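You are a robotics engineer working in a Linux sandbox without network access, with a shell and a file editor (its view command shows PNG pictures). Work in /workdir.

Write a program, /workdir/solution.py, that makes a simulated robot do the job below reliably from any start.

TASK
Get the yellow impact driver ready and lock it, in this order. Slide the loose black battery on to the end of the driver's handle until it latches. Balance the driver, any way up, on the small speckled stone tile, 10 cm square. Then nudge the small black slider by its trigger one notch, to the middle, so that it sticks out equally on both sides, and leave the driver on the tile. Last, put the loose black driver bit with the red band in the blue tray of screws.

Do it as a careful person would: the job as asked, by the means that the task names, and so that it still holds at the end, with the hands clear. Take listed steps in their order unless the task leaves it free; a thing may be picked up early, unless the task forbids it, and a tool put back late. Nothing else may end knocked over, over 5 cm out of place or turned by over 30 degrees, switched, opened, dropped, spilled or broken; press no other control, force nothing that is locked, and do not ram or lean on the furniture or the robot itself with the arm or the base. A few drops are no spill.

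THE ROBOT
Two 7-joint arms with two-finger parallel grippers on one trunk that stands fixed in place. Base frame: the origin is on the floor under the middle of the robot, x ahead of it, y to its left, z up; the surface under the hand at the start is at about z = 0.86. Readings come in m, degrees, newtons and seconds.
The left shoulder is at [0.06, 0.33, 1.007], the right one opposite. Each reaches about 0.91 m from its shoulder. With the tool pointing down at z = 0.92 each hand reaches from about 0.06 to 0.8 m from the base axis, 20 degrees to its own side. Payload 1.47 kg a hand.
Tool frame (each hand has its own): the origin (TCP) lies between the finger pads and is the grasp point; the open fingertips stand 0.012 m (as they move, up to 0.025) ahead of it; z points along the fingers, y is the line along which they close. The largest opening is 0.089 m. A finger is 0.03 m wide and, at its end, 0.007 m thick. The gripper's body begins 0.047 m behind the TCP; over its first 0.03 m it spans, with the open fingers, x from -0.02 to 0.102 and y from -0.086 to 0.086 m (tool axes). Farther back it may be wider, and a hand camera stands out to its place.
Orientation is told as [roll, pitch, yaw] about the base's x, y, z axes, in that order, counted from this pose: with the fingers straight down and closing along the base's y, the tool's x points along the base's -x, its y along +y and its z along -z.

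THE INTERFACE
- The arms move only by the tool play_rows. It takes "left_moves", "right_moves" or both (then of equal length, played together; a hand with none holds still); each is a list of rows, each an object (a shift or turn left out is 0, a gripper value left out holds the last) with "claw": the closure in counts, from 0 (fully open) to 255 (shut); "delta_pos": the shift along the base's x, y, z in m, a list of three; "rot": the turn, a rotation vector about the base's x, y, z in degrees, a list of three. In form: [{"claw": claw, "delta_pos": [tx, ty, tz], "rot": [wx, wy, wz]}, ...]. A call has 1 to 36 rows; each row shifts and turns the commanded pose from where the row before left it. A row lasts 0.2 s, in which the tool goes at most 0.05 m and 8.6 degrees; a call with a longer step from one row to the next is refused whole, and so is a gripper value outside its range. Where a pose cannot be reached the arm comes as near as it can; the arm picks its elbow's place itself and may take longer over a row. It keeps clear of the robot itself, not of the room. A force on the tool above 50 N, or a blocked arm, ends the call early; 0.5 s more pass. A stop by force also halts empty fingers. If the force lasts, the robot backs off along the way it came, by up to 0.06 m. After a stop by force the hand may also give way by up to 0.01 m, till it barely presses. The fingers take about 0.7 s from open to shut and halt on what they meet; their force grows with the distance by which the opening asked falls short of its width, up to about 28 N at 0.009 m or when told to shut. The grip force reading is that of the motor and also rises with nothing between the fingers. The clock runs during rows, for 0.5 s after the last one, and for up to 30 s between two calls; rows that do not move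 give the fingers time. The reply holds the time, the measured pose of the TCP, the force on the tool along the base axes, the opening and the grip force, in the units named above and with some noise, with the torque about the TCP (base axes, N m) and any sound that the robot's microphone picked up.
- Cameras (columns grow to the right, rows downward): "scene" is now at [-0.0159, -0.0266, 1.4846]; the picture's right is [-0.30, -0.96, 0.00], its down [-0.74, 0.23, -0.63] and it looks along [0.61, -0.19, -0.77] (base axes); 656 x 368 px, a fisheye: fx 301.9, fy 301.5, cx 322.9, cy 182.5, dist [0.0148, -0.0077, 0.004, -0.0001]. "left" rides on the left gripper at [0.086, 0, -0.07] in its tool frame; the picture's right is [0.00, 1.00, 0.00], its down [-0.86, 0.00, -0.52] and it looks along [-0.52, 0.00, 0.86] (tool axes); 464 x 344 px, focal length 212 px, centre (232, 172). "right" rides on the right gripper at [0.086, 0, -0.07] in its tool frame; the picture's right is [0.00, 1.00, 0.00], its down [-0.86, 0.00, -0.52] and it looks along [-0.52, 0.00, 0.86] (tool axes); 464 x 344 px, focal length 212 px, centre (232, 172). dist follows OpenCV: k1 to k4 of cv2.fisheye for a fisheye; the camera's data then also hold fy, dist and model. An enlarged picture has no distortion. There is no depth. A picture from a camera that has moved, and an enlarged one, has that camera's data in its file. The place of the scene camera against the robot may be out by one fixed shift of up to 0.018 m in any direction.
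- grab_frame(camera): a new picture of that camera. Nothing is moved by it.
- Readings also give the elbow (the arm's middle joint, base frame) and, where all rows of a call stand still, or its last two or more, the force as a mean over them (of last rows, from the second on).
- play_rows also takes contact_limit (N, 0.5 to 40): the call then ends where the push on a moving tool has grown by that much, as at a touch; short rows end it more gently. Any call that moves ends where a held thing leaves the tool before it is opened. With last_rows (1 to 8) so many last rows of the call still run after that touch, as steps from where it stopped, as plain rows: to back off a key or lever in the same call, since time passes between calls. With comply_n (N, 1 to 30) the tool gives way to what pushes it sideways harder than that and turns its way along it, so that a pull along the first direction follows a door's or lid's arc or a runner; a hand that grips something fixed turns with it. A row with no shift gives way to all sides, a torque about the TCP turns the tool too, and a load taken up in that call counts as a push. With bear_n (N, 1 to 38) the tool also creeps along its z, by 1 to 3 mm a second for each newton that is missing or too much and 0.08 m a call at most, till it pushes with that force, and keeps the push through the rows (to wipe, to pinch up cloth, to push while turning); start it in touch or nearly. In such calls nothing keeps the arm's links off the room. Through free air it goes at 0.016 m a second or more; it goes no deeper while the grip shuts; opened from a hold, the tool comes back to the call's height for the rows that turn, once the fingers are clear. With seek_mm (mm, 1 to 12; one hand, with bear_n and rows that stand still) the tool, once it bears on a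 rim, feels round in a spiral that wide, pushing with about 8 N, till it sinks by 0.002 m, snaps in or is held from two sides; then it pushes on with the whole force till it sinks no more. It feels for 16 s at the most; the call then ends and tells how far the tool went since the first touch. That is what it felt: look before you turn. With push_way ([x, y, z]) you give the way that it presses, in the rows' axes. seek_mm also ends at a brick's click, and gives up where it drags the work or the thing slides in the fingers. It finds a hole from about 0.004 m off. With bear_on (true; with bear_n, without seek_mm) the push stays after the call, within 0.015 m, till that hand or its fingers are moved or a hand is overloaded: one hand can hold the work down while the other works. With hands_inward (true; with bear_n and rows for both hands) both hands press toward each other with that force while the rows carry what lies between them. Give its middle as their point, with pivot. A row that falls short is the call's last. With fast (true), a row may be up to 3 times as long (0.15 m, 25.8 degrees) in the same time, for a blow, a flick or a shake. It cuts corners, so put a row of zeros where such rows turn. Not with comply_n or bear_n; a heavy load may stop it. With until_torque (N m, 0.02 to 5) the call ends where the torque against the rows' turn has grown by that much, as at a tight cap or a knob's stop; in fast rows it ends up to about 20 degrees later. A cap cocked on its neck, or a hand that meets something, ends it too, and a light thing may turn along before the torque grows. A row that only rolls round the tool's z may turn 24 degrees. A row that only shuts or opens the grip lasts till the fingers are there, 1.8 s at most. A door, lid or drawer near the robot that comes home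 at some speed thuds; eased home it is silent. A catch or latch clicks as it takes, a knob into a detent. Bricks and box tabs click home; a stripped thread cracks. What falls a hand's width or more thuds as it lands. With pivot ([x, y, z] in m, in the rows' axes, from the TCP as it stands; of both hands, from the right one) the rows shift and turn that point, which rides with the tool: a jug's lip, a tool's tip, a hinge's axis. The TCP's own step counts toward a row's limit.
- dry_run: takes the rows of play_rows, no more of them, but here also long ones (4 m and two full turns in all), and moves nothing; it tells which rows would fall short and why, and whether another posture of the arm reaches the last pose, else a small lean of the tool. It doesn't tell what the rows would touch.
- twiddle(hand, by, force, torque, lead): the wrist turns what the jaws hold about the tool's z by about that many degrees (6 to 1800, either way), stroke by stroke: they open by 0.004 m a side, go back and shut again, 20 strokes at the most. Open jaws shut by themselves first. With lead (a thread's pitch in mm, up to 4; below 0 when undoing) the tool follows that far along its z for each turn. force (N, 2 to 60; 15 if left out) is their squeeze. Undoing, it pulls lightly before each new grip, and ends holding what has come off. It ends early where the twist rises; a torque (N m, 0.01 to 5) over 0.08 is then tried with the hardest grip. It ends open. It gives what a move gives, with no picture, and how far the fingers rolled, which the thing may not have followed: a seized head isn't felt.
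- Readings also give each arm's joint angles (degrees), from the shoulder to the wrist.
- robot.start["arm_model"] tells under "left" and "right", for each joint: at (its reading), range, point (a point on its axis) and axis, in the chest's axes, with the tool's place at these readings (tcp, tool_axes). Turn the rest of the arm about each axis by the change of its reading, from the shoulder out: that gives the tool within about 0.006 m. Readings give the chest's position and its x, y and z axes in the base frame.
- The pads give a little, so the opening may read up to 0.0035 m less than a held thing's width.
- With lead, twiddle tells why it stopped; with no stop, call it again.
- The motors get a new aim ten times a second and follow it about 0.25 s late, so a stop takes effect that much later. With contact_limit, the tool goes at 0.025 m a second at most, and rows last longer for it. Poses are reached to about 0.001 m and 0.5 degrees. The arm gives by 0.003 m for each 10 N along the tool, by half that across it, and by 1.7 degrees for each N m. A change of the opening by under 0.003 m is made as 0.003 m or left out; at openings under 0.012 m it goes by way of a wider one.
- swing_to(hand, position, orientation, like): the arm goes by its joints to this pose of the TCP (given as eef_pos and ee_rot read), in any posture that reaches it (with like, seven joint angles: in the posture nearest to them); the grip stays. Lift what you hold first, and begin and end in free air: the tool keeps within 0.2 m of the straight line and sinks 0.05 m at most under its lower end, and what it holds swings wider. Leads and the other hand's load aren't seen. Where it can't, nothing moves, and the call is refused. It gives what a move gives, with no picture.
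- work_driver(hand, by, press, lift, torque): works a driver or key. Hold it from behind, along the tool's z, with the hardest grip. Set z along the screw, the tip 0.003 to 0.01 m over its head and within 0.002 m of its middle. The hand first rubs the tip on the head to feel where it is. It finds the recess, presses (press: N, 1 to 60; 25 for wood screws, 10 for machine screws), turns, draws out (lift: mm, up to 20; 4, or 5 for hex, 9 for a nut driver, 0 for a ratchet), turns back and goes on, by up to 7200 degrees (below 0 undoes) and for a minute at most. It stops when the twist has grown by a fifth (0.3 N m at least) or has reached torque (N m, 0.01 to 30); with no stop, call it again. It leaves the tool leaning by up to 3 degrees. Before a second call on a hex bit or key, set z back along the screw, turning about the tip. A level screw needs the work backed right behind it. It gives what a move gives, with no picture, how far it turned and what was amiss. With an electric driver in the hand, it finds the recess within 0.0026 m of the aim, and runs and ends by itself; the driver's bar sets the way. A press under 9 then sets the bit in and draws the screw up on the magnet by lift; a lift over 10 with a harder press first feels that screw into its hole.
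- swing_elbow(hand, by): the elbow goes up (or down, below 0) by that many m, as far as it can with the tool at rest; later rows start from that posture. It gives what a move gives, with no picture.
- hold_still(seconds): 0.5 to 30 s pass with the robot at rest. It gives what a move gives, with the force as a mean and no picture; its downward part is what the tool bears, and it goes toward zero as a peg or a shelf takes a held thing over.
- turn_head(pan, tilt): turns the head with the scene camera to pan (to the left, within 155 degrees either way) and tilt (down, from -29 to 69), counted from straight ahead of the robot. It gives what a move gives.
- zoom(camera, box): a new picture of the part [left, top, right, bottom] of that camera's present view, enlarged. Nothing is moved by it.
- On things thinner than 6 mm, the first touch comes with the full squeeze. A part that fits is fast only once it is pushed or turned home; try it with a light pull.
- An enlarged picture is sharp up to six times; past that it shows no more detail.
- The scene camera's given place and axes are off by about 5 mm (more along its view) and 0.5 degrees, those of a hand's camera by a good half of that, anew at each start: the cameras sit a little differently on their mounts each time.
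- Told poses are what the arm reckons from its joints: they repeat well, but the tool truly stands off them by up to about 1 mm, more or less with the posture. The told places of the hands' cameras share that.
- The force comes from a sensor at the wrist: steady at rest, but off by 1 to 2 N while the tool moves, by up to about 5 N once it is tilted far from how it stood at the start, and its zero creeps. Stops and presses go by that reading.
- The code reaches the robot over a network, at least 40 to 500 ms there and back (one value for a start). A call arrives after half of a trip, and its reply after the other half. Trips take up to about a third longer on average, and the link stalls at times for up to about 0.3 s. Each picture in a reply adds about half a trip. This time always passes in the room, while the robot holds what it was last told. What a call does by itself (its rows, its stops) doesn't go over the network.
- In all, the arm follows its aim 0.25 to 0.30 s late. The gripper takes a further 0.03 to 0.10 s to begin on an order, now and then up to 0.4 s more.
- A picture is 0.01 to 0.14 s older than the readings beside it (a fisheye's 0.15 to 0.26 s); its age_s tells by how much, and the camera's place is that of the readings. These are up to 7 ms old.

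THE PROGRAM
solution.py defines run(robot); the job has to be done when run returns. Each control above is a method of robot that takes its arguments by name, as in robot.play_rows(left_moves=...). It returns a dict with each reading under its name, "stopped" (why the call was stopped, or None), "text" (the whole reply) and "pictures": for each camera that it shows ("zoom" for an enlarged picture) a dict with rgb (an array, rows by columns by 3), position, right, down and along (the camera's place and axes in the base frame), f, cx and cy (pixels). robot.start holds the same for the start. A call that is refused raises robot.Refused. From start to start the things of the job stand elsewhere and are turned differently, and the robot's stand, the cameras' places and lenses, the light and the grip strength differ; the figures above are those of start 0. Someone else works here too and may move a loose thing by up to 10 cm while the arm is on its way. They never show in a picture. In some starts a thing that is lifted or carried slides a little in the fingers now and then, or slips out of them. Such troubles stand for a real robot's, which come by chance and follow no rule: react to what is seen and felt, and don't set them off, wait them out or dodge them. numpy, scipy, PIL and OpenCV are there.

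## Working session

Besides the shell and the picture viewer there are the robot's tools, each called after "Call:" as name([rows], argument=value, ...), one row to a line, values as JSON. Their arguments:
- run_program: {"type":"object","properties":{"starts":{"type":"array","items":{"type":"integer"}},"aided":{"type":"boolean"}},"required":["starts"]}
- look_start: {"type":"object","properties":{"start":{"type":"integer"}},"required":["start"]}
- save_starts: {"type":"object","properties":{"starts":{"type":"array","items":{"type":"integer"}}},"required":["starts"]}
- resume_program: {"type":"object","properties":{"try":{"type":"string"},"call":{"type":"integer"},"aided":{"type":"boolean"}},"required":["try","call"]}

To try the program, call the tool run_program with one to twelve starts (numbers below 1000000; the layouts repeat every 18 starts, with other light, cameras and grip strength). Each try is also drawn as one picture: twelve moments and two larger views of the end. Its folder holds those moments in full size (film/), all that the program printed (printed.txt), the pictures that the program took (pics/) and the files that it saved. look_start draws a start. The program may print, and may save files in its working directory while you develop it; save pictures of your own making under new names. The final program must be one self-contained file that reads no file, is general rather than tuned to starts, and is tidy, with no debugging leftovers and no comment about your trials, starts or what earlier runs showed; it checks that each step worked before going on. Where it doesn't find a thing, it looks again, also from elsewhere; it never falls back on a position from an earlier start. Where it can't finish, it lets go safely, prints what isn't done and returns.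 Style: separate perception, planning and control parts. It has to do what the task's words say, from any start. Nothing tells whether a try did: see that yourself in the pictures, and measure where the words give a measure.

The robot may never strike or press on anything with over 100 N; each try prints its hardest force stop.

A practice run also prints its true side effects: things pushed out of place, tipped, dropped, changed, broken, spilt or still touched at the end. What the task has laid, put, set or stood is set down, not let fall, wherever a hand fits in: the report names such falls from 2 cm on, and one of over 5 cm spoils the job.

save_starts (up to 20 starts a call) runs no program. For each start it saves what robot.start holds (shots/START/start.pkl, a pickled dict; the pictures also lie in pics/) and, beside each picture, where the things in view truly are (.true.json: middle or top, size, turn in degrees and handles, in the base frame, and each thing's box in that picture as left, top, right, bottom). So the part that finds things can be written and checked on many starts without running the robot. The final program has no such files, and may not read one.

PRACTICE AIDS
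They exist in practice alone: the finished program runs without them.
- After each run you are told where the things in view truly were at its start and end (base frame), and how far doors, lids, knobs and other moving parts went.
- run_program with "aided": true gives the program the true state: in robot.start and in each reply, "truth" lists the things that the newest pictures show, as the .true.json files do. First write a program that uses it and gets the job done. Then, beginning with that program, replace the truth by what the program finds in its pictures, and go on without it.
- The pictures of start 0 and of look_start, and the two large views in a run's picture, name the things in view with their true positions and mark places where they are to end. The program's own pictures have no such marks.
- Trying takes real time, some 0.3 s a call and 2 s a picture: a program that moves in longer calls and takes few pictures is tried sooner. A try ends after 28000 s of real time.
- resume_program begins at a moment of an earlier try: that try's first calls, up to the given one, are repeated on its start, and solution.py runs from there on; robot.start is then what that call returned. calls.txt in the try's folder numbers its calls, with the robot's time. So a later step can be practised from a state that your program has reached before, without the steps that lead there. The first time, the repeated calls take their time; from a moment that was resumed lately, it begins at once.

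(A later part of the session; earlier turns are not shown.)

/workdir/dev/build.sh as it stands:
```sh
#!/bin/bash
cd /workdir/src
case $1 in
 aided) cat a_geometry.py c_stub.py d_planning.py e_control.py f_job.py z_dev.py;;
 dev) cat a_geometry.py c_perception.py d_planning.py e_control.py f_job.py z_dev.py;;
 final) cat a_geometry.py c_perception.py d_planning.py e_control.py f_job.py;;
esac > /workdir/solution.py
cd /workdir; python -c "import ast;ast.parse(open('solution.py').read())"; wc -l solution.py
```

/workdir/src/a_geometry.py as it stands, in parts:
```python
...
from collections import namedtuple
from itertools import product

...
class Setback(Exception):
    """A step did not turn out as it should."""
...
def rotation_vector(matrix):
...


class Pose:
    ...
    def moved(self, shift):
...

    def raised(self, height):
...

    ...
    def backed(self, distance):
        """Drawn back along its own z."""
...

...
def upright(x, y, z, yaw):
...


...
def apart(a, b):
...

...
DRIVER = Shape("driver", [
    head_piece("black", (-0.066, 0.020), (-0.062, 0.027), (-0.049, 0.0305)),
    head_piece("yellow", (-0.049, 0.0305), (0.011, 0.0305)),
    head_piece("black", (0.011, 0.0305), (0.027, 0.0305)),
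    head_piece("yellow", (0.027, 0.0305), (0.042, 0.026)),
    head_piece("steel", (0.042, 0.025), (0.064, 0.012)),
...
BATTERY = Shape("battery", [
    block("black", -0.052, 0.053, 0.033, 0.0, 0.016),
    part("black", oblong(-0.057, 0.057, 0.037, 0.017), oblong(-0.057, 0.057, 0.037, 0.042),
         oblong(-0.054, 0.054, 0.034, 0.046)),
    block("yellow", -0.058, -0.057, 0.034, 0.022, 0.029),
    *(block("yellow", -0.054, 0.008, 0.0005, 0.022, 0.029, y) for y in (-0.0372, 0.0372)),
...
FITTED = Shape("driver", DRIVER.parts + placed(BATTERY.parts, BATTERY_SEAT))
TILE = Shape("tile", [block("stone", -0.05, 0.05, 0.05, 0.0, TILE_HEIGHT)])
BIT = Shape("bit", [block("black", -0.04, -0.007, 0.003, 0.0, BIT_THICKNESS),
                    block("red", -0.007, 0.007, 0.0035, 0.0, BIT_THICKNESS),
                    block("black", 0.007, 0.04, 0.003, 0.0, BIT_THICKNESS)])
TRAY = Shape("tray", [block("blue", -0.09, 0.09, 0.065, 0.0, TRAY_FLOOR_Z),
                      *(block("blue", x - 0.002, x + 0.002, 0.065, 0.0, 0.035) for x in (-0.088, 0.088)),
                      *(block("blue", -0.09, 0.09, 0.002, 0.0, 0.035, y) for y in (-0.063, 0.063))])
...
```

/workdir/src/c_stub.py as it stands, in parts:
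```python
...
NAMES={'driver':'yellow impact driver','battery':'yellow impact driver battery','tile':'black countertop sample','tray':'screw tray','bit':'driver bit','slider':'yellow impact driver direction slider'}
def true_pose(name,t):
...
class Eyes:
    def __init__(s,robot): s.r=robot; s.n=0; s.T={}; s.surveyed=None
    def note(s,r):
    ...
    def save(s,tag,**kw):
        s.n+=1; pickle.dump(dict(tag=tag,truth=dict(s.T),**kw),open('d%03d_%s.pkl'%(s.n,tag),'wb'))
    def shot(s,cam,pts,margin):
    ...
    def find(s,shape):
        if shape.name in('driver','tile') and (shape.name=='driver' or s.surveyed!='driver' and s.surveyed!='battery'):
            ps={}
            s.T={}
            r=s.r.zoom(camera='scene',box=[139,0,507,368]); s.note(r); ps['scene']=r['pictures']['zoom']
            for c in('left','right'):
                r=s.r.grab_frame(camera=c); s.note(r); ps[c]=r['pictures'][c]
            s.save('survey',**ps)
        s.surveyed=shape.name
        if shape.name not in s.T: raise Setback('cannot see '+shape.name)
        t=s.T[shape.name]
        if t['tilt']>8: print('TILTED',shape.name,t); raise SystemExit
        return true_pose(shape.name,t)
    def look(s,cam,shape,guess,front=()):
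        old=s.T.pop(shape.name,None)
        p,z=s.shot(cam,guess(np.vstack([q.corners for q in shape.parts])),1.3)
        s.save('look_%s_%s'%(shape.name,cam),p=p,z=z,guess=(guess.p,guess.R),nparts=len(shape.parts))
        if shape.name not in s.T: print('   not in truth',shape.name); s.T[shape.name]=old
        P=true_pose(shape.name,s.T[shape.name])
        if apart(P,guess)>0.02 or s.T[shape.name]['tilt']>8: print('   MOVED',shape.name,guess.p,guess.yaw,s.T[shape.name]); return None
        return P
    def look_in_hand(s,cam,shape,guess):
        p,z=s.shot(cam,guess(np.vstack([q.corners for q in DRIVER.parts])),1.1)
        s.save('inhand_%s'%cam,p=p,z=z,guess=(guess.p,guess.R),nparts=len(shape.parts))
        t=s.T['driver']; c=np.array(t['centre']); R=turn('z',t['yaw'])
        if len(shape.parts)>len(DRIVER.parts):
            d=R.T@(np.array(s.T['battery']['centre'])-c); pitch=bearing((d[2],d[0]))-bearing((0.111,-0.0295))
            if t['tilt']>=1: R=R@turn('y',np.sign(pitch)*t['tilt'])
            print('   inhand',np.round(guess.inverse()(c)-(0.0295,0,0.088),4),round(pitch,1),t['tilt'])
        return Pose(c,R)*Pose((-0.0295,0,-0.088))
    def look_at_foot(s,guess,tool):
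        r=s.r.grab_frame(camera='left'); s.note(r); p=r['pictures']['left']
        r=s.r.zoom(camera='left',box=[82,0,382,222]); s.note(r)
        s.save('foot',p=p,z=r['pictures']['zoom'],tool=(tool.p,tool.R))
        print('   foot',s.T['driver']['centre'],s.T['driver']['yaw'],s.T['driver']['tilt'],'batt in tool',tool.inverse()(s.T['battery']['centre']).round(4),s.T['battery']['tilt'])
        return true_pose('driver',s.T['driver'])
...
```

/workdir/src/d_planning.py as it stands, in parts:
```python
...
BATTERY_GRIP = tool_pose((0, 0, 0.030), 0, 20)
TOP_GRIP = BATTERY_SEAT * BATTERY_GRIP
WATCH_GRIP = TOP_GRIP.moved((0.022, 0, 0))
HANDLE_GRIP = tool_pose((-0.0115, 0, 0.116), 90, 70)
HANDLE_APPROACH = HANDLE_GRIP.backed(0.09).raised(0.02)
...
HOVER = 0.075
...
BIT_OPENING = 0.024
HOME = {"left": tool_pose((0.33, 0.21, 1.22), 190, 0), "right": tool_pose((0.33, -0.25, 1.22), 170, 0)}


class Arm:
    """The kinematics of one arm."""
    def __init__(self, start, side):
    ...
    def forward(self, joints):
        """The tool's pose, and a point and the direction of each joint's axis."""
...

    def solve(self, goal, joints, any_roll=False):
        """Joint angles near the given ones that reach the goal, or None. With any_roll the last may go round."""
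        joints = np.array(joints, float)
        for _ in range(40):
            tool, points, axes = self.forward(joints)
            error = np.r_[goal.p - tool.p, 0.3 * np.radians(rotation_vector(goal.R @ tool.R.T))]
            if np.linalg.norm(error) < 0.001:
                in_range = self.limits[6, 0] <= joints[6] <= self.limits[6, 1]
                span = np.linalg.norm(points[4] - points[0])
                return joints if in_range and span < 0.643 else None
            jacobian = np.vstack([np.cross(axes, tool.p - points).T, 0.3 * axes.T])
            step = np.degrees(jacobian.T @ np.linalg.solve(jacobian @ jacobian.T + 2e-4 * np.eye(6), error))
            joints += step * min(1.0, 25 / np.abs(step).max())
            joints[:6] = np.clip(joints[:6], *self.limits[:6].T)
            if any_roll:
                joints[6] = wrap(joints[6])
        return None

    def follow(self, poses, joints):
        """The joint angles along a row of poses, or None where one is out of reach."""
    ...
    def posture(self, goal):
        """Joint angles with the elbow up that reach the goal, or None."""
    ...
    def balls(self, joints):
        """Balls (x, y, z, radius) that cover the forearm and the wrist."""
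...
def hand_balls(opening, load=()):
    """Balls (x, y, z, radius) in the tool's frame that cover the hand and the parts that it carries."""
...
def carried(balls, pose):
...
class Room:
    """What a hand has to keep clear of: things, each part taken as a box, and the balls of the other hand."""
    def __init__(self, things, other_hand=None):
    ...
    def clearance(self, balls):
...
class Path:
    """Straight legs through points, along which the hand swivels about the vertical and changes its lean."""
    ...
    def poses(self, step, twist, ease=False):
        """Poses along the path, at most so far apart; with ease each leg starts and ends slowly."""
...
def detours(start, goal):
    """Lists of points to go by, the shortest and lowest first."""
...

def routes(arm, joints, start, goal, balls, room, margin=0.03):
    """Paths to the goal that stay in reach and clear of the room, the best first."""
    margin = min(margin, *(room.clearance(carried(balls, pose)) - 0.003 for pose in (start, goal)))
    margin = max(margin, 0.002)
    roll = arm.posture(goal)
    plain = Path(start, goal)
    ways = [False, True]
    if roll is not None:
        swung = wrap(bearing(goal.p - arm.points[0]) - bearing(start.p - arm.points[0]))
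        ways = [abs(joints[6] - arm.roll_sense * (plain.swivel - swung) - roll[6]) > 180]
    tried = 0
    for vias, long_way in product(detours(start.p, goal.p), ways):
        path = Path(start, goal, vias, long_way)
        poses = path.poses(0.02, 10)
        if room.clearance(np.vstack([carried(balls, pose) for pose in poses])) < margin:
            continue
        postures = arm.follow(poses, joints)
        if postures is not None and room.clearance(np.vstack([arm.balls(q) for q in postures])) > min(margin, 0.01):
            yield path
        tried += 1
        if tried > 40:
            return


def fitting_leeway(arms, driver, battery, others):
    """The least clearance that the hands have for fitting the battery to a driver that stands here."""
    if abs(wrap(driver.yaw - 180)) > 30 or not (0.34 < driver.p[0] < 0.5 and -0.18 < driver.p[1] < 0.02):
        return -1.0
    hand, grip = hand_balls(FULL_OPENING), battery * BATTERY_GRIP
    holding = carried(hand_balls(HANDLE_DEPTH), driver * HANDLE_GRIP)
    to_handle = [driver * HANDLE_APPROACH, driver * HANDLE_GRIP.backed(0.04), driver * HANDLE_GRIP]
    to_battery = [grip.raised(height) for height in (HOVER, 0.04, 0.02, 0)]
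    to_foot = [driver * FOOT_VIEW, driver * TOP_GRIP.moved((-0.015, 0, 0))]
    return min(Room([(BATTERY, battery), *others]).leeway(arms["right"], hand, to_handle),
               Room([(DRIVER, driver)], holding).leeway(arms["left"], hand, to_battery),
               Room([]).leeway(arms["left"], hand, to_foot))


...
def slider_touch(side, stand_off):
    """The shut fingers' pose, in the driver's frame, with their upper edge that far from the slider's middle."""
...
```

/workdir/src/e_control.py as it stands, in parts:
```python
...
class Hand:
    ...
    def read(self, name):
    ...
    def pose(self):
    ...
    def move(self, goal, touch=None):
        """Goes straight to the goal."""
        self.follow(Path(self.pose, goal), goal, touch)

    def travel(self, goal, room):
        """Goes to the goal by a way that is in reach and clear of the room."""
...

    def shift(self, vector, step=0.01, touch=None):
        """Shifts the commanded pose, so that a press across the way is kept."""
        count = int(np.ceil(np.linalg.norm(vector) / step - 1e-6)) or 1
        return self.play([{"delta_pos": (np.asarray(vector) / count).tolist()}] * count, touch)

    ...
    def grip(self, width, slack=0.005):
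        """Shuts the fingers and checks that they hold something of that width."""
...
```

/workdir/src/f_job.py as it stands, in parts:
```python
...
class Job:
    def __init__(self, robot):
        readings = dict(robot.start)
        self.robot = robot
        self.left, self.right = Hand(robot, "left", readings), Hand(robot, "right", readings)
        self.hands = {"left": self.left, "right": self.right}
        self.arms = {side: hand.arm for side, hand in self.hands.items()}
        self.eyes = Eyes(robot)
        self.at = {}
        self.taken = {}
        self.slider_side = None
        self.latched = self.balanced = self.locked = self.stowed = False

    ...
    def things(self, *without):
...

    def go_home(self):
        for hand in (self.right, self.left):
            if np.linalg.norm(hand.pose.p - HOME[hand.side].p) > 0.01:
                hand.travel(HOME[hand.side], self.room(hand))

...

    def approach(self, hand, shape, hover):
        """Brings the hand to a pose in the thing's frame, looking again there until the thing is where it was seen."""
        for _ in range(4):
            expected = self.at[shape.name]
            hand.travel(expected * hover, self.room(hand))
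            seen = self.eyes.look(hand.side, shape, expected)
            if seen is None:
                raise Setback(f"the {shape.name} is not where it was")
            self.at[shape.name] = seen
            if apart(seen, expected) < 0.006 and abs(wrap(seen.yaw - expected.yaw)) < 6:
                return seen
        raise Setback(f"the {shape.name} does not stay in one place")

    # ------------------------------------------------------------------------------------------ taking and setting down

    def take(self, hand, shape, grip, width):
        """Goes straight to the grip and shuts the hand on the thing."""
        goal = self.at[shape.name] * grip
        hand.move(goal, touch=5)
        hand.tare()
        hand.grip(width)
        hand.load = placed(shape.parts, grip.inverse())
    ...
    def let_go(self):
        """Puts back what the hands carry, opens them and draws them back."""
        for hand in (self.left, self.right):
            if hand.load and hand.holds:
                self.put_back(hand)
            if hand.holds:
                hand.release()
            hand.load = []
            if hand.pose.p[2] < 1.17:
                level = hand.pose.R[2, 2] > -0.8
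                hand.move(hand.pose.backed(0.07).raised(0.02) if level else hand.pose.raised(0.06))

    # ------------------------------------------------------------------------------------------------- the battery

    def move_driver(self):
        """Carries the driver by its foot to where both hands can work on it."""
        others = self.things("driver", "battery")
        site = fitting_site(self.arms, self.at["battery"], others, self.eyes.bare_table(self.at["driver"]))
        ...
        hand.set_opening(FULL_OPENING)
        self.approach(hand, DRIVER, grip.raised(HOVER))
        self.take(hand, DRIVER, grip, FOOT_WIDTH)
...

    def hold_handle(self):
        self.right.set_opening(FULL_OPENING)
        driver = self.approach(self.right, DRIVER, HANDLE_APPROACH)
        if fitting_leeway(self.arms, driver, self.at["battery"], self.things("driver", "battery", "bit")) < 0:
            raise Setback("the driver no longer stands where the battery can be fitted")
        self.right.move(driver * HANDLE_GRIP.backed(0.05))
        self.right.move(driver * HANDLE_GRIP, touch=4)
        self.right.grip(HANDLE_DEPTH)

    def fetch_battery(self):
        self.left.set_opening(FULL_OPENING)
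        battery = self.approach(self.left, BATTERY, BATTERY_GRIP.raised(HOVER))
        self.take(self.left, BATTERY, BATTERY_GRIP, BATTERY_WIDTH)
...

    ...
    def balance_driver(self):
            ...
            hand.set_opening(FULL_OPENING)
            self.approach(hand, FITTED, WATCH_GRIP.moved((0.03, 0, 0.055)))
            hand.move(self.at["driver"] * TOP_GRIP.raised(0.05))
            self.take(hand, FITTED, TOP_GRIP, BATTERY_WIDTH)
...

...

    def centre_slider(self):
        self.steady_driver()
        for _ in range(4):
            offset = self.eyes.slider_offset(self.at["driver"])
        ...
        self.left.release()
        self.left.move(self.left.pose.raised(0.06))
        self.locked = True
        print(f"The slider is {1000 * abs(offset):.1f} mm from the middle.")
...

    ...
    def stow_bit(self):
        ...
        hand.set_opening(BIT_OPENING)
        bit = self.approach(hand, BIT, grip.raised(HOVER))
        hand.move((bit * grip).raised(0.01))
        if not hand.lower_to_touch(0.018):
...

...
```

```bash
cd /workdir && grep -n '!!' -B14 -A8 runs/018_start5/log.txt | cut -c1-190; python - <<'EOF'
import pickle
for s in range(18):
    st=pickle.load(open(f'shots/{s}/start.pkl','rb'))
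    print(s,st['left_joint angles'],st['right_joint angles'],st['chest position'],st['left_eef_pos'])
print(st['arm_model']['right'])
EOF
```

```text
66- 120.1 l n29 p[0.3998, 0.1973, 1.1083] h-31 F[-0.3, -0.5, -13.9] M[0.05, -0.07, -0.03] w0.0740 q[28, -4, -5, 97, -3, 107, -8]  
67- 122.1 l n1 p[0.4012, 0.1975, 1.1004] h-31 F[0.2, -0.6, -13.9] M[0.05, -0.04, -0.01] w0.0740 q[28, -4, -5, 98, -3, 106, -8]  
68-== set_down ['left', '']
69- 125.2 l n15 p[0.4009, 0.1981, 1.0865] h-31 F[0.2, -0.4, -13.3] M[0.02, -0.15, -0.01] w0.0740 q[28, -5, -5, 101, -3, 103, -8]  stopped in row 12 (left hand): the force on the tool changed
70- 127.2 l n1 p[0.4013, 0.1976, 1.0866] h-31 F[-1.0, 0.3, -7.9] M[0.05, -0.02, 0.02] w0.0740 q[28, -5, -5, 101, -3, 104, -8]  
71- 129.3 l n1 p[0.4009, 0.198, 1.0865] h-31 F[-2.0, 0.5, -1.3] M[0.03, -0.06, -0.02] w0.0740 q[28, -5, -5, 101, -3, 103, -8]  
72- 132.8 l n1 p[0.4016, 0.198, 1.0869] h-31 F[0.0, -0.3, 0.4] M[0.05, -0.03, -0.02] w0.0803 q[28, -5, -5, 101, -3, 103, -8]  
73- 133.9 l n1 p[0.4015, 0.198, 1.0867] h-31 F[-0.1, -0.4, 0.4] M[0.04, -0.03, -0.03] w0.0884 q[28, -5, -5, 101, -3, 103, -8]  
74- 134.8 l n1 p[0.4188, 0.1857, 1.0823] h-30 F[-0.2, -0.8, 0.5] M[0.1, -0.05, -0.03] w0.0884 q[28, 0, -4, 97, -2, 104, -6]  
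75-== steady_driver []
76- 136.2 l n1 p[0.4203, 0.1859, 1.0853] h-30 F[0.5, -0.4, 0.0] M[0.06, 0.04, -0.01] w0.0884 q[28, 0, -4, 96, -2, 104, -7]  
77- 137.8 l n1 p[0.4204, 0.1857, 1.0857] h-30 F[0.5, -1.1, 0.0] M[0.1, 0.04, 0.01] w0.0744 q[28, 0, -4, 96, -2, 104, -7]  
78-== nudge_slider [-0.004]
79- 139.8 r n1 p[0.4288, -0.213, 1.1165] h269 F[-0.8, 1.2, -1.0] M[0.07, 0.02, -0.03] w0.0000 q[20, -20, -33, 131, 58, 88, 66]  
80:!! the right hand has no free way
81-run centre_slider g nudge_slider travel
82-== let_go []
83- 142.5 l n1 p[0.4204, 0.1857, 1.0857] h-30 F[0.1, -0.4, 0.1] M[0.06, 0.0, -0.02] w0.0807 q[28, 0, -4, 96, -2, 104, -7]  
84- 143.6 l n1 p[0.4204, 0.1857, 1.0857] h-30 F[0.0, -0.4, 0.0] M[0.06, 0.0, -0.02] w0.0888 q[28, 0, -4, 96, -2, 104, -7]  
85- 144.7 l n2 p[0.4197, 0.186, 1.1455] h-30 F[0.1, -0.7, 0.1] M[0.1, 0.0, -0.03] w0.0888 q[27, 2, -4, 83, -2, 115, -8]  
86- 145.8 r n2 p[0.4278, -0.2785, 1.1601] h269 F[-0.9, 1.1, -0.9] M[0.05, 0.01, -0.06] w0.0000 q[17, -17, -40, 120, 54, 100, 68]  
87-== survey []
88- 153.4 r n34 p[0.3292, -0.2522, 1.2216] h170 F[-0.1, -0.3, 0.3] M[0.05, -0.03, 0.0] w0.0000 q[68, -37, -27, 100, -17, 112, -131]  
--
112- 203.5 l n1 p[0.4194, 0.186, 1.0864] h-30 F[0.0, -0.6, 0.6] M[0.08, -0.03, -0.02] w0.0807 q[27, -1, -4, 96, -2, 104, -7]  
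113- 204.6 l n1 p[0.4194, 0.186, 1.0864] h-30 F[0.0, -0.8, 0.5] M[0.09, -0.03, -0.03] w0.0888 q[27, -1, -4, 96, -2, 104, -7]  
114- 205.7 l n2 p[0.4197, 0.1863, 1.1458] h-30 F[0.1, -0.8, -0.2] M[0.11, 0.0, -0.03] w0.0888 q[27, 2, -4, 83, -2, 114, -8]  
115-== survey []
116- 208.8 r n11 p[0.3299, -0.2504, 1.22] h170 F[-0.1, 0.3, -0.4] M[-0.02, -0.02, 0.0] w0.0000 q[64, -35, -25, 101, -15, 111, -133]  
117- 213.2 l n18 p[0.3302, 0.2087, 1.2199] h190 F[0.7, -0.3, 0.4] M[0.03, 0.09, 0.01] w0.0888 q[50, -28, -16, 100, -8, 108, -136]  
118-== stow_bit []
119- 215.6 l n1 p[0.3295, 0.2096, 1.2196] h190 F[0.7, 0.0, 0.2] M[0.0, 0.1, 0.0] w0.0237 q[50, -28, -16, 100, -8, 108, -136]  
120-== approach ['left', 'bit', '']
121- 220.8 l n22 p[0.2607, 0.0849, 0.9597] h-51 F[0.6, -0.4, 0.7] M[0.05, 0.09, 0.0] w0.0237 q[28, -32, 20, 146, 11, 65, -10]  
122- 222.5 l n2 p[0.2595, 0.0851, 0.896] h-51 F[0.6, -0.3, 0.3] M[0.03, 0.09, 0.01] w0.0237 q[29, -27, 22, 153, 12, 53, -10]  
123- 224.9 l n12 p[0.2602, 0.0852, 0.8852] h-51 F[0.3, 0.3, 0.6] M[-0.03, 0.06, 0.0] w0.0237 q[28, -26, 22, 154, 12, 50, -10]  stopped in row 9 (left hand): the force on the tool changed by 
124- 225.8 l n1 p[0.2599, 0.0854, 0.8864] h-51 F[0.3, 0.2, 0.6] M[-0.03, 0.04, 0.01] w0.0237 q[29, -26, 22, 154, 12, 50, -10]  
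125- 228.3 l n1 p[0.2599, 0.0853, 0.8863] h-51 F[0.2, 0.2, 0.6] M[-0.03, 0.03, 0.0] w0.0000 q[29, -26, 22, 154, 12, 50, -10]  
126:!! the left hand did not get its grip
127-run g stow_bit grip
128-== let_go []
129- 229.4 l n2 p[0.26, 0.0854, 0.9466] h-51 F[0.5, 0.3, 0.3] M[-0.05, 0.07, 0.0] w0.0000 q[29, -32, 20, 148, 12, 63, -10]  
130-== survey []
131- 234.7 l n22 p[0.3299, 0.2091, 1.22] h190 F[0.0, -0.3, 0.7] M[0.03, 0.0, 0.01] w0.0000 q[49, -29, -15, 100, -8, 107, -136]  
0 [56.8, -14.1, -18.8, 85.1, -4.7, 108.2, -143.0] [70.1, -26.6, -27.1, 96.4, -12.3, 107.2, -138.2] [-0.0, 0.0002, 1.007] [0.367, 0.1367, 1.2367]
1 [56.4, -18.2, -18.0, 97.0, -5.6, 100.3, -141.9] [65.3, -18.3, -24.9, 88.8, -8.0, 107.7, -140.9] [0.0, 0.0002, 1.0071] [0.3675, 0.1346, 1.1915]
2 [44.2, -30.5, -12.3, 110.6, -6.4, 99.4, -147.3] [37.4, -9.5, 7.1, 77.1, 1.2, 112.4, -135.0] [-0.0001, -0.0, 1.0071] [0.3358, 0.2027, 1.1699]
3 [32.8, -8.1, 5.3, 91.4, 0.7, 96.6, -141.9] [74.5, -28.5, -28.2, 86.3, -14.9, 118.2, -138.1] [0.0, -0.0001, 1.0069] [0.3861, 0.0677, 1.1746]
4 [39.1, -14.6, 3.3, 82.0, 1.0, 112.5, -137.2] [67.9, -21.3, -26.3, 93.0, -9.6, 106.0, -139.4] [0.0001, 0.0001, 1.0068] [0.306, 0.0948, 1.2601]
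5 [46.3, -15.9, -11.5, 87.9, -3.3, 107.7, -145.8] [74.5, -24.6, -29.8, 89.3, -12.8, 111.7, -137.9] [0.0001, 0.0001, 1.0071] [0.362, 0.15, 1.234]
6 [46.4, -11.3, -10.4, 82.6, -2.2, 108.4, -144.6] [65.7, -21.4, -24.8, 96.5, -9.0, 103.0, -139.6] [-0.0001, 0.0001, 1.0071] [0.3707, 0.1255, 1.2398]
7 [55.9, -14.9, -18.5, 84.6, -5.0, 109.5, -143.7] [68.4, -18.6, -27.0, 86.6, -8.9, 109.8, -140.4] [0.0, -0.0, 1.0069] [0.3634, 0.1462, 1.2431]
8 [41.0, -16.6, 0.6, 81.9, 0.2, 114.7, -138.3] [70.6, -35.1, -26.2, 102.6, -15.6, 109.0, -136.6] [-0.0, -0.0001, 1.007] [0.2991, 0.1151, 1.2698]
9 [45.1, -11.0, -9.3, 83.0, -1.9, 107.9, -144.6] [65.4, -22.0, -24.5, 99.8, -9.0, 100.0, -139.1] [-0.0, -0.0001, 1.0068] [0.3724, 0.1228, 1.2364]
10 [49.4, -14.3, -13.6, 85.0, -3.5, 108.7, -144.8] [78.6, -27.0, -31.4, 88.8, -15.0, 114.1, -136.1] [-0.0001, -0.0001, 1.007] [0.365, 0.1434, 1.241]
11 [39.3, 0.4, 5.8, 86.8, -0.1, 92.8, -134.9] [84.1, -47.8, -40.9, 99.7, -32.6, 116.0, -141.8] [-0.0001, 0.0001, 1.007] [0.3917, -0.0015, 1.1467]
12 [39.3, -14.9, 4.0, 85.7, 1.1, 109.1, -136.6] [73.3, -29.1, -28.1, 93.1, -14.4, 112.4, -137.3] [-0.0001, 0.0, 1.007] [0.309, 0.084, 1.2425]
13 [42.8, -16.9, -0.3, 83.9, -0.1, 112.9, -137.5] [70.7, -21.6, -28.2, 87.2, -10.8, 111.6, -139.7] [0.0001, 0.0, 1.007] [0.3011, 0.1096, 1.2608]
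14 [40.7, -10.7, -4.5, 87.1, -0.9, 103.6, -143.9] [65.8, -29.6, -24.5, 98.9, -12.5, 108.1, -139.6] [-0.0001, -0.0, 1.0069] [0.377, 0.1054, 1.2137]
15 [35.1, -6.9, 3.3, 87.5, 0.5, 99.4, -141.4] [68.9, -28.7, -26.2, 98.8, -12.9, 107.0, -138.3] [-0.0001, -0.0001, 1.007] [0.3852, 0.0675, 1.1894]
16 [41.8, -9.4, -5.6, 82.5, -1.0, 106.9, -144.1] [68.6, -34.5, -24.9, 99.5, -14.9, 111.9, -137.9] [0.0001, 0.0002, 1.0069] [0.3755, 0.109, 1.2311]
17 [47.3, -14.3, -12.4, 83.7, -3.3, 110.3, -146.0] [65.8, -27.2, -24.8, 103.5, -11.3, 101.2, -138.8] [0.0002, -0.0001, 1.0072] [0.3616, 0.1502, 1.2483]
{'at': [65.8, -27.22, -24.84, 103.51, -11.32, 101.24, -138.77], 'range': [[-175.0, 175.0], [-116.0, 118.0], [-175.0, 175.0], [-3.0, 181.0], [-175.0, 175.0], [-95.0, 178.0], [-175.0, 175.0]], 'point': [[0.06, -0.33, 0.0], [0.06, -0.33, 0.0], [0.0051, -0.4523, 0.2605], [0.0425, -0.4227, 0.2823], [0.2941, -0.2227, 0.4239], [0.2941, -0.2227, 0.4239], [0.3514, -0.1727, 0.327]], 'axis': [[0.0, 0.0, 1.0], [-0.9121, 0.4099, 0.0], [-0.1875, -0.4173, 0.8892], [-0.6746, 0.7128, 0.1922], [0.7381, 0.6457, 0.1958], [-0.6584, 0.7527, -0.0002], [0.0008, 0.0005, -1.0]], 'slides': [False, False, False, False, False, False, False], 'tcp': [0.3515, -0.1726, 0.1772], 'tool_axes': [[-1.0, 0.0008, -0.0008], [0.0008, 1.0, 0.0005], [0.0008, 0.0005, -1.0]]}
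```

```bash
cd /workdir && ls runs/018_start10/ runs/018_start10/film runs/018_start10/pics | head -80; python - <<'EOF'
import json,glob
for f in sorted(glob.glob('/workdir/runs/018_start10/pics/*.true.json')):
    d=json.load(open(f))
    for t in d['things']:
        if t['name']=='caulking gun': print(f[-28:],d['time_s'],t['centre'],t['yaw'],t['tilt'])
EOF
```

```text
runs/018_start10/:
calls.txt
d001_survey.pkl
d002_look_driver_right.pkl
d003_survey.pkl
d004_look_driver_right.pkl
d005_look_battery_left.pkl
d006_foot.pkl
d007_slider.pkl
d008_inhand_left.pkl
d009_look_tile_left.pkl
d010_inhand_left.pkl
d011_look_driver_left.pkl
d012_slider.pkl
d013_slider.pkl
d014_slider.pkl
d015_slider.pkl
d016_slider.pkl
d017_slider.pkl
d018_slider.pkl
d019_slider.pkl
d020_slider.pkl
film
film.png
log.txt
pics
printed.txt
solution.py

runs/018_start10/film:
00_0s.png
01_19s.png
02_41s.png
03_64s.png
04_81s.png
05_98s.png
06_110s.png
07_129s.png
08_153s.png
09_181s.png
10_216s.png
11_241s.png

runs/018_start10/pics:
000_left.json
000_left.png
000_right.json
000_right.png
000_scene.json
000_scene.png
006_zoom.json
006_zoom.png
007_left.json
007_left.png
008_right.json
008_right.png
013_right.json
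013_right.png
014_zoom.json
014_zoom.png
043_zoom.json
043_zoom.png
044_left.json
044_left.png
045_right.json
045_right.png
051_right.json
051_right.png
052_zoom.json
052_zoom.png
061_left.json
061_left.png
062_zoom.json
062_zoom.png
075_left.json
075_left.png
076_zoom.json
076_zoom.png
149_left.json
149_left.png
```

```bash
cd /workdir && python - <<'EOF'
from PIL import Image
d='runs/018_start10/'
fs=[d+'pics/008_right.png',d+'pics/045_right.png',d+'pics/051_right.png',d+'pics/061_left.png']
ims=[Image.open(f).convert('RGB') for f in fs]+[Image.open(d+'film/03_64s.png').convert('RGB'),Image.open(d+'film/09_181s.png').convert('RGB')]
W=Image.new('RGB',(1400,1060))
for i,im in enumerate(ims[:3]): W.paste(im,(464*i,0))
W.paste(ims[3],(0,344)); W.paste(ims[4],(0,690)); W.paste(ims[5],(680,690))
W.save('dev/t.png')
EOF
```

```text
(no output)
```

View /workdir/dev/t.png

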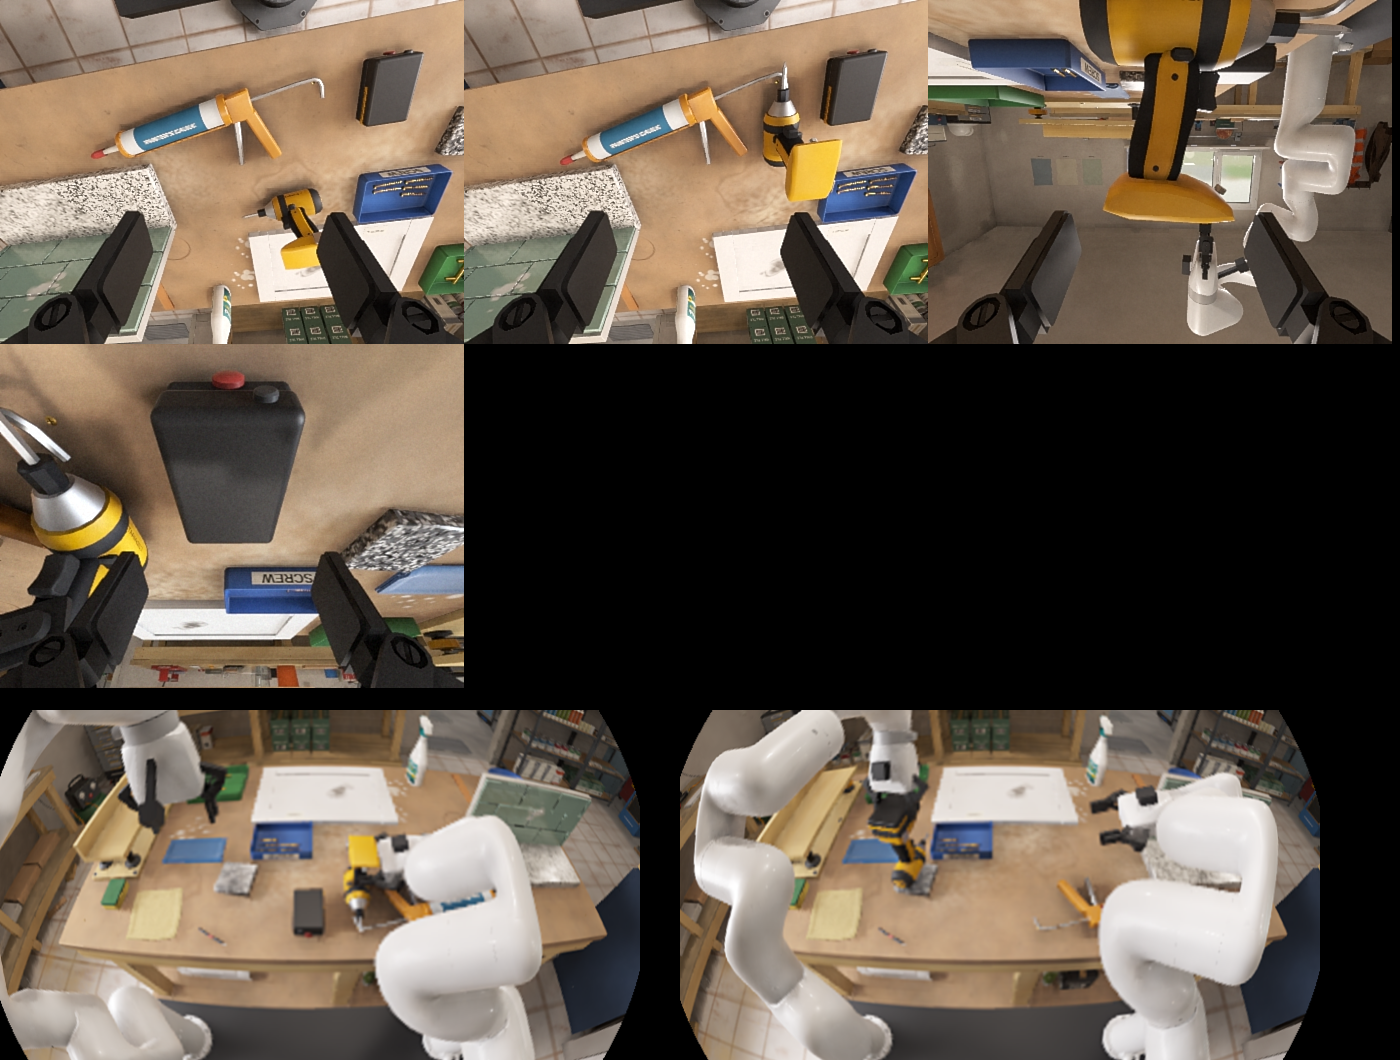

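```bash
cd /workdir && cat > dev/t_route2.py <<'EOF'
import json,time,sys
exec(''.join(open('/workdir/src/'+f).read() for f in ['a_geometry.py','c_stub.py','d_planning.py','e_control.py']))
def load(s):
    st=pickle.load(open(f'/workdir/shots/{s}/start.pkl','rb')); T={}
    for c in ['scene','right','left']:
        for t in json.load(open(f'/workdir/shots/{s}/pics/000_{c}.true.json'))['things']:
            for k,v in NAMES.items():
                if t['name']==v and k!='slider': T[k]=true_pose(k,t)
    return {h:Arm(st,h) for h in('left','right')},T
def test(arm,q,goal,op,room):
    q=np.array(q,float); start=arm.forward(q)[0]; balls=hand_balls(op)
    print('clear',[round(room.clearance(carried(balls,p)),3) for p in (start,goal)],'armclear',round(room.clearance(arm.balls(q)),3), np.round(arm.posture(goal)))
    for lw in (False,True):
        path=Path(start,goal,[],lw); poses=path.poses(0.02,10); f=arm.follow(poses,q)
        print(lw,round(path.swivel),round(room.clearance(np.vstack([carried(balls,p) for p in poses])),3),f and f[-1].round())
    t=time.time(); print([ (p.points.round(2).tolist(),round(p.swivel)) for p,_ in zip(routes(arm,q,start,goal,balls,room),range(1))],round(time.time()-t,1))
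arms,T=load(5); d=upright(0.4006,0.1975,0.88,-30)
room=Room([(FITTED,d),(TILE,T['tile']),(TRAY,T['tray'])],carried(hand_balls(0.074),d*WATCH_GRIP))
test(arms['right'],[20,-20,-33,131,58,88,66],d*slider_touch(-1,0.07).raised(0.03),0,room)
arms,T=load(10); d=upright(0.484,0.221,0.88,-15)
room=Room([(FITTED,d),(TILE,T['tile']),(TRAY,T['tray'])],carried(hand_balls(0.089),(d*WATCH_GRIP).raised(0.06)))
test(arms['right'],[116,74,-102,123,120,86,94],HOME['right'],0,room)
room=Room([(FITTED,d),(TILE,T['tile']),(TRAY,T['tray'])],carried(hand_balls(0.089),HOME['right']))
test(arms['left'],[17,37,-10,22,5,141,-3],HOME['left'],0.089,room)
test(arms['left'],[25,21,-15,59,4,121,-4],HOME['left'],0.089,room)
EOF
python dev/t_route2.py
```

```text
clear [np.float64(0.265), np.float64(0.049)] armclear 0.463 [  74.   -5.  -27.  146.  -37.  -13. -154.]
False -30 0.049 [ 37.  -3.  30. 132. 108.  -4.  78.]
True 330 -0.064 None
[] 2.1
clear [np.float64(0.048), np.float64(0.359)] armclear 0.165 [  67.  -36.  -27.  100.  -17.  112. -131.]
False -85 0.067 [ 104.   54. -145.   97.   34.  126.  158.]
True 275 0.064 None
[] 0.6
clear [np.float64(0.078), np.float64(0.132)] armclear 0.126 [  42.  -28.  -11.  100.   -5.  107. -139.]
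False -156 0.08 None
True 204 0.079 None
[] 0.5
clear [np.float64(0.028), np.float64(0.132)] armclear 0.174 [  42.  -28.  -11.  100.   -5.  107. -139.]
False -155 0.032 [  49.  -28.  -15.  100.   -7.  108. -137.]
True 205 0.031 None
[([[0.5, 0.21, 1.14], [0.33, 0.21, 1.22]], -155)] 0.5
```

```bash
cd /workdir && sed -n 89,112p runs/018_start5/log.txt | cut -c1-150; grep -n nudge -A14 runs/018_start10/log.txt | cut -c1-150;  grep -rn "swing_to" runs/*/calls.txt | head -5
```

```text
 158.0 l n18 p[0.3293, 0.2098, 1.2207] h190 F[-0.1, -0.3, 0.7] M[0.05, 0.0, -0.01] w0.0888 q[50, -28, -16, 100, -8, 108, -136]  
== steady_driver []
 159.7 l n1 p[0.3295, 0.2099, 1.2205] h190 F[0.1, -0.3, 0.4] M[0.04, 0.03, -0.01] w0.0888 q[50, -28, -16, 99, -8, 108, -136]  
== approach ['left', 'driver', '']
 164.3 l n18 p[0.4454, 0.1701, 1.141] h-30 F[-0.1, -0.2, 0.1] M[0.02, -0.04, -0.01] w0.0888 q[28, 9, -4, 76, -2, 116, -7]  
 165.9 l n1 p[0.4191, 0.1853, 1.136] h-30 F[0.2, -0.3, 0.2] M[0.04, 0.01, -0.01] w0.0888 q[28, 2, -4, 85, -2, 113, -7]  
 168.6 l n2 p[0.4194, 0.1858, 1.0861] h-30 F[0.3, -0.7, 0.4] M[0.09, 0.02, -0.02] w0.0888 q[27, 0, -4, 96, -2, 104, -7]  
 170.4 l n1 p[0.4194, 0.1859, 1.0862] h-30 F[-0.2, -0.2, 0.3] M[-0.03, -0.11, -0.02] w0.0744 q[27, 0, -4, 96, -2, 104, -7]  
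== nudge_slider [-0.004]
 171.8 r n1 p[0.3294, -0.252, 1.2213] h170 F[-0.1, -0.2, 0.3] M[0.04, -0.01, 0.0] w0.0000 q[68, -37, -27, 100, -17, 112, -131]  
 175.1 r n11 p[0.3513, 0.1115, 0.9748] h240 F[-0.8, -0.2, -0.6] M[0.07, -0.07, -0.02] w0.0000 q[58, -4, -13, 144, -51, -13, -141]  
 176.1 r n1 p[0.3612, 0.1286, 0.9448] h240 F[-0.4, 0.3, -0.7] M[0.02, -0.02, 0.0] w0.0000 q[58, 3, -8, 145, -25, -20, -162]  
 177.5 r n1 p[0.3705, 0.1429, 0.9452] h240 F[-0.3, 0.2, -0.4] M[0.03, -0.01, 0.02] w0.0000 q[57, 6, -7, 141, -27, -18, -160]  
 181.2 r n1 p[0.3716, 0.1439, 0.945] h240 F[-0.1, -0.1, -0.6] M[0.06, 0.0, 0.04] w0.0000 q[57, 6, -7, 140, -27, -18, -160]  
 183.8 r n1 p[0.3715, 0.1451, 0.9449] h240 F[-0.3, -0.1, -0.5] M[0.05, -0.02, 0.03] w0.0000 q[57, 6, -7, 140, -27, -18, -160]  
 186.4 r n1 p[0.3727, 0.1459, 0.9449] h240 F[-0.3, -0.3, -0.4] M[0.05, -0.01, 0.03] w0.0000 q[57, 6, -7, 140, -28, -18, -160]  
 189.0 r n1 p[0.3731, 0.1471, 0.9451] h240 F[-1.3, -0.9, -0.5] M[0.06, -0.01, 0.06] w0.0000 q[57, 7, -7, 140, -28, -18, -159]  
 191.6 r n1 p[0.3738, 0.1478, 0.9449] h240 F[-0.5, -1.7, -0.6] M[0.05, -0.02, 0.02] w0.0000 q[57, 7, -7, 140, -28, -18, -160]  
 194.2 r n1 p[0.374, 0.149, 0.945] h240 F[-1.2, -1.0, -0.7] M[0.04, -0.03, 0.02] w0.0000 q[57, 7, -7, 139, -28, -18, -159]  
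 196.8 r n1 p[0.3743, 0.1489, 0.945] h240 F[-0.9, -0.5, -0.7] M[0.06, -0.03, 0.02] w0.0000 q[57, 7, -7, 139, -28, -18, -159]  
 199.4 r n1 p[0.3745, 0.1492, 0.945] h240 F[-0.7, -1.4, -0.8] M[0.05, -0.03, 0.01] w0.0000 q[57, 7, -7, 139, -28, -18, -159]  
 200.8 r n1 p[0.3613, 0.129, 0.9441] h240 F[-0.4, 0.1, -0.8] M[0.05, -0.05, 0.0] w0.0000 q[59, 4, -9, 145, -24, -20, -163]  
 201.9 r n1 p[0.3519, 0.1102, 0.9752] h240 F[-0.3, 0.3, -0.7] M[0.03, -0.03, -0.01] w0.0000 q[59, -4, -12, 146, -40, -14, -150]  
 203.5 l n1 p[0.4194, 0.186, 1.0864] h-30 F[0.0, -0.6, 0.6] M[0.08, -0.03, -0.02] w0.0807 q[27, -1, -4, 96, -2, 104, -7]  
110:== nudge_slider [-0.004]
111- 201.2 r n1 p[0.4339, -0.2129, 1.1159] h268 F[-0.1, 0.3, 0.3] M[-0.03, -0.01, -0.02] w0.0000 q[84, 39, -122, 128, 83, 130, 53]  
112- 204.9 r n10 p[0.4604, 0.124, 0.9759] h255 F[-0.5, 0.4, 0.4] M[-0.06, -0.04, -0.06] w0.0000 q[115, 74, -102, 123, 120, 87, 94]  
113- 205.8 r n1 p[0.4638, 0.145, 0.9438] h255 F[-0.2, 0.5, 0.2] M[-0.07, -0.01, -0.03] w0.0000 q[114, 76, -97, 121, 124, 84, 94]  
114- 207.3 r n1 p[0.4695, 0.1614, 0.9451] h255 F[-0.2, 0.2, 0.2] M[-0.03, -0.02, -0.02] w0.0000 q[113, 76, -96, 118, 124, 82, 96]  
115- 211.8 r n1 p[0.4695, 0.1634, 0.9443] h255 F[-0.2, 0.1, 0.3] M[-0.03, -0.02, -0.04] w0.0000 q[113, 76, -96, 117, 125, 82, 96]  
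116- 214.2 r n1 p[0.4707, 0.1642, 0.9441] h255 F[-0.5, 0.0, 0.1] M[-0.05, -0.06, -0.08] w0.0000 q[113, 76, -96, 117, 125, 81, 96]  
117- 216.9 r n1 p[0.4707, 0.165, 0.9443] h255 F[-0.5, -1.2, 0.2] M[-0.05, -0.05, -0.09] w0.0000 q[113, 76, -96, 117, 125, 81, 96]  
118- 219.4 r n1 p[0.4707, 0.1663, 0.9445] h255 F[-0.2, -1.1, 0.1] M[-0.04, -0.03, -0.06] w0.0000 q[113, 76, -96, 117, 125, 81, 96]  
119- 221.9 r n1 p[0.4706, 0.167, 0.9446] h255 F[-0.6, -1.2, 0.2] M[-0.05, -0.03, -0.05] w0.0000 q[113, 76, -96, 117, 125, 81, 96]  
120- 224.3 r n1 p[0.4713, 0.1685, 0.9445] h255 F[-0.8, -0.3, 0.2] M[-0.03, -0.03, -0.04] w0.0000 q[112, 76, -96, 116, 125, 81, 96]  
121- 225.7 r n1 p[0.4638, 0.1443, 0.9444] h255 F[-0.3, 0.5, 0.0] M[-0.02, -0.04, -0.05] w0.0000 q[114, 76, -98, 121, 124, 84, 94]  
122- 226.6 r n1 p[0.4593, 0.1251, 0.9741] h255 F[-0.2, 0.7, -0.1] M[-0.04, -0.04, -0.04] w0.0000 q[116, 74, -102, 123, 120, 86, 94]  
123- 228.1 l n1 p[0.5052, 0.2151, 1.0853] h-15 F[-0.4, 0.1, -0.1] M[-0.03, -0.05, 0.0] w0.0808 q[27, 16, -15, 76, 3, 109, -3]  
124- 229.2 l n1 p[0.5052, 0.2151, 1.0853] h-15 F[-0.3, 0.2, -0.1] M[-0.04, -0.03, 0.01] w0.0889 q[27, 16, -15, 76, 3, 109, -3]  
runs/003_start0/calls.txt:10:10 18.4 s swing_to
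runs/004_start0/calls.txt:10:10 18.4 s swing_to
runs/005_start0/calls.txt:10:10 18.4 s swing_to
runs/006_start0/calls.txt:10:10 18.4 s swing_to
runs/007_start0/calls.txt:10:10 18.4 s swing_to
```

```bash
cd /workdir && python - <<'EOF'
def swap(a,b,new):
    global s
    i=s.index(a); s=s[:i]+new+s[s.index(b,i):]
p='src/d_planning.py'; s=open(p).read()
s=s.replace('''170, 0)}
''','''170, 0)}
HOME_POSTURE = {"left": (42, -28, -11, 100, -5, 107, -139), "right": (68, -36, -27, 100, -17, 112, -131)}
LONGEST_SPAN = 0.643
''')
swap("    def solve(self","            jacobian =",'''    def span(self, joints):
        """The distance from the shoulder to the wrist."""
        points = self.forward(joints)[1]
        return np.linalg.norm(points[4] - points[0])

    def solve(self, goal, joints, any_roll=False):
        """Joint angles near the given ones that reach the goal, or None. With any_roll the last may go round."""
        joints = np.array(joints, float)
        longest = max(LONGEST_SPAN, self.span(joints))
        for _ in range(40):
            tool, points, axes = self.forward(joints)
            error = np.r_[goal.p - tool.p, 0.3 * np.radians(rotation_vector(goal.R @ tool.R.T))]
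            if np.linalg.norm(error) < 0.001:
                in_range = self.limits[6, 0] <= joints[6] <= self.limits[6, 1]
                return joints if in_range and np.linalg.norm(points[4] - points[0]) <= longest else None
''')
swap("def routes(","def fitting_leeway(",'''def routes(arm, joints, start, goal, balls, room):
    """Paths to the goal that stay in reach and clear of the room, the best first."""
    tightest = min(room.clearance(carried(balls, pose)) for pose in (start, goal))
    for margin, long_way in product((0.03, 0.012), (False, True)):
        margin, tried = min(margin, tightest - 0.003), 0
        for vias in detours(start.p, goal.p):
            path = Path(start, goal, vias, long_way)
            poses = path.poses(0.02, 10)
            if room.clearance(np.vstack([carried(balls, pose) for pose in poses])) < margin:
                continue
            postures = arm.follow(poses, joints)
            if postures and room.clearance(np.vstack([arm.balls(q) for q in postures])) > min(margin, 0.01):
                yield path
            tried += 1
            if tried > 25:
                break


''')
open(p,'w').write(s)

p='src/e_control.py'; s=open(p).read()
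s=s.replace('''    def shift(self''','''    def take_posture(self, joints):
        """Brings the arm into that posture and the hand back to where it is, if the arm finds a way."""
        if np.abs(self.read("joint angles") - joints).max() > 15:
            with suppress(self.robot.Refused):
                self.readings.update(self.robot.swing_to(hand=self.side, position=self.read("eef_pos").tolist(),
                                                         orientation=self.read("ee_rot").tolist(), like=list(joints)))

    def shift(self''')
open(p,'w').write(s)
p='src/a_geometry.py'; s=open(p).read()
s=s.replace("from itertools","from contextlib import suppress\nfrom itertools")
open(p,'w').write(s)

p='src/f_job.py'; s=open(p).read()
swap("    def go_home(","        self.at = {}\n        for",'''    def send_home(self, hand):
        if np.linalg.norm(hand.pose.p - HOME[hand.side].p) > 0.01:
            hand.travel(HOME[hand.side], self.room(hand))
        hand.take_posture(HOME_POSTURE[hand.side])

    def survey(self):
        """Takes both hands out of the way, the higher one first, and finds all the things."""
        for hand in sorted(self.hands.values(), key=lambda hand: -hand.pose.p[2]):
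            self.send_home(hand)
''')
swap("    def approach(","    # ------------------------------------------------------------------------------------------ taking",'''    def approach(self, hand, shape, *stages):
        """Brings the hand to poses in the thing's frame, one after the other, and looks again at each."""
        hand.travel(self.at[shape.name] * stages[0], self.room(hand))
        for stage in stages:
            expected = self.at[shape.name]
            hand.move(expected * stage)
            seen = self.eyes.look(hand.side, shape, expected)
            if seen is None or apart(seen, expected) > 0.025:
                raise Setback(f"the {shape.name} is not where it was")
            self.at[shape.name] = seen
            hand.move(seen * stage)
        return seen

''')
swap("            hand.load = []\n            if hand.pose.p[2] < 1.17","    # ------------------------------------------------------------------------------------------------- the battery",'''            hand.load = []
            if Room(self.things()).clearance(carried(hand_balls(hand.opening), hand.pose)) < 0.025:
                hand.move(hand.pose.backed(0.06).raised(0.01))

''')
s=s.replace("self.approach(hand, DRIVER, grip.raised(HOVER))","self.approach(hand, DRIVER, grip.raised(HOVER), grip.raised(0.035))")
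s=s.replace("self.approach(self.right, DRIVER, HANDLE_APPROACH)","self.approach(self.right, DRIVER, HANDLE_APPROACH, HANDLE_GRIP.backed(0.06))")
s=s.replace("        self.right.move(driver * HANDLE_GRIP.backed(0.05))\n","")
s=s.replace("self.approach(self.left, BATTERY, BATTERY_GRIP.raised(HOVER))","self.approach(self.left, BATTERY, BATTERY_GRIP.raised(HOVER), BATTERY_GRIP.raised(0.045))")
s=s.replace('''WATCH_GRIP.moved((0.03, 0, 0.055)))
            hand.move(self.at["driver"] * TOP_GRIP.raised(0.05))''','''WATCH_GRIP.moved((0.03, 0, 0.055)), TOP_GRIP.raised(0.045))''')
s=s.replace('''WATCH_GRIP.moved((0.03, 0, 0.055)))
            hand.move(self.at["driver"] * WATCH_GRIP.raised(0.05))''','''WATCH_GRIP.moved((0.03, 0, 0.055)), WATCH_GRIP.raised(0.045))''')
s=s.replace("self.approach(hand, BIT, grip.raised(HOVER))\n        hand.move((bit * grip).raised(0.01))","self.approach(hand, BIT, grip.raised(HOVER), grip.raised(0.03))\n        hand.move((bit * grip).raised(0.01))")
s=s.replace('''    def centre_slider(self):
''','''    def centre_slider(self):
        self.send_home(self.right)
''')
s=s.replace("        self.left.move(self.left.pose.raised(0.06))\n        self.locked","        self.left.move(self.left.pose.backed(0.055))\n        self.locked")
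open(p,'w').write(s)
p='src/e_control.py'; s=open(p).read()
s=s.replace('''        self.follow(Path(self.pose, goal), goal, touch)
''','''        path = Path(self.pose, goal)
        if path.lengths.sum() > 0.001 or np.hypot(path.swivel, np.linalg.norm(path.tilt)) > 0.7:
            self.follow(path, goal, touch)
''')
open(p,'w').write(s)
p='src/c_stub.py'; s=open(p).read()
s=s.replace("if t['tilt']>8: print('TILTED'","if t['tilt']>8 and shape.name!='bit': print('TILTED'").replace("or s.T[shape.name]['tilt']>8:","or (s.T[shape.name]['tilt']>8 and shape.name!='bit'):")
s=s.replace("pickle.dump(dict(tag=tag,truth=dict(s.T),**kw)","pickle.dump(dict(tag=tag,truth=dict(s.T),readings={k:v for k,v in s.readings.items() if k.startswith(('left_','right_'))},**kw)").replace("def __init__(s,robot): s.r=robot;","def __init__(s,robot,readings): s.readings=readings; s.r=robot;")
s=s.replace("        print('   foot',","        0 and print('   foot',").replace("            print('   inhand'","            if t['tilt']>=1: print('   inhand'")
open(p,'w').write(s)
p='src/f_job.py'; s=open(p).read()
s=s.replace("Eyes(robot)","Eyes(robot, readings)")
open(p,'w').write(s)
p='src/z_dev.py'; s=open(p).read()
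s=s.replace("MAXT=4","MAXT=6")
open(p,'w').write(s)
EOF
python dev/t_route2.py | grep -v "^clear\|^False\|^True"; dev/build.sh aided
```

```text
[([[0.42, -0.21, 1.12], [0.35, 0.11, 0.97]], -30)] 3.4
[([[0.46, 0.13, 0.98], [0.33, -0.25, 1.22]], -85)] 1.1
[] 1.1
[([[0.5, 0.21, 1.14], [0.33, 0.21, 1.22]], -155)] 0.7
1096 solution.py
```

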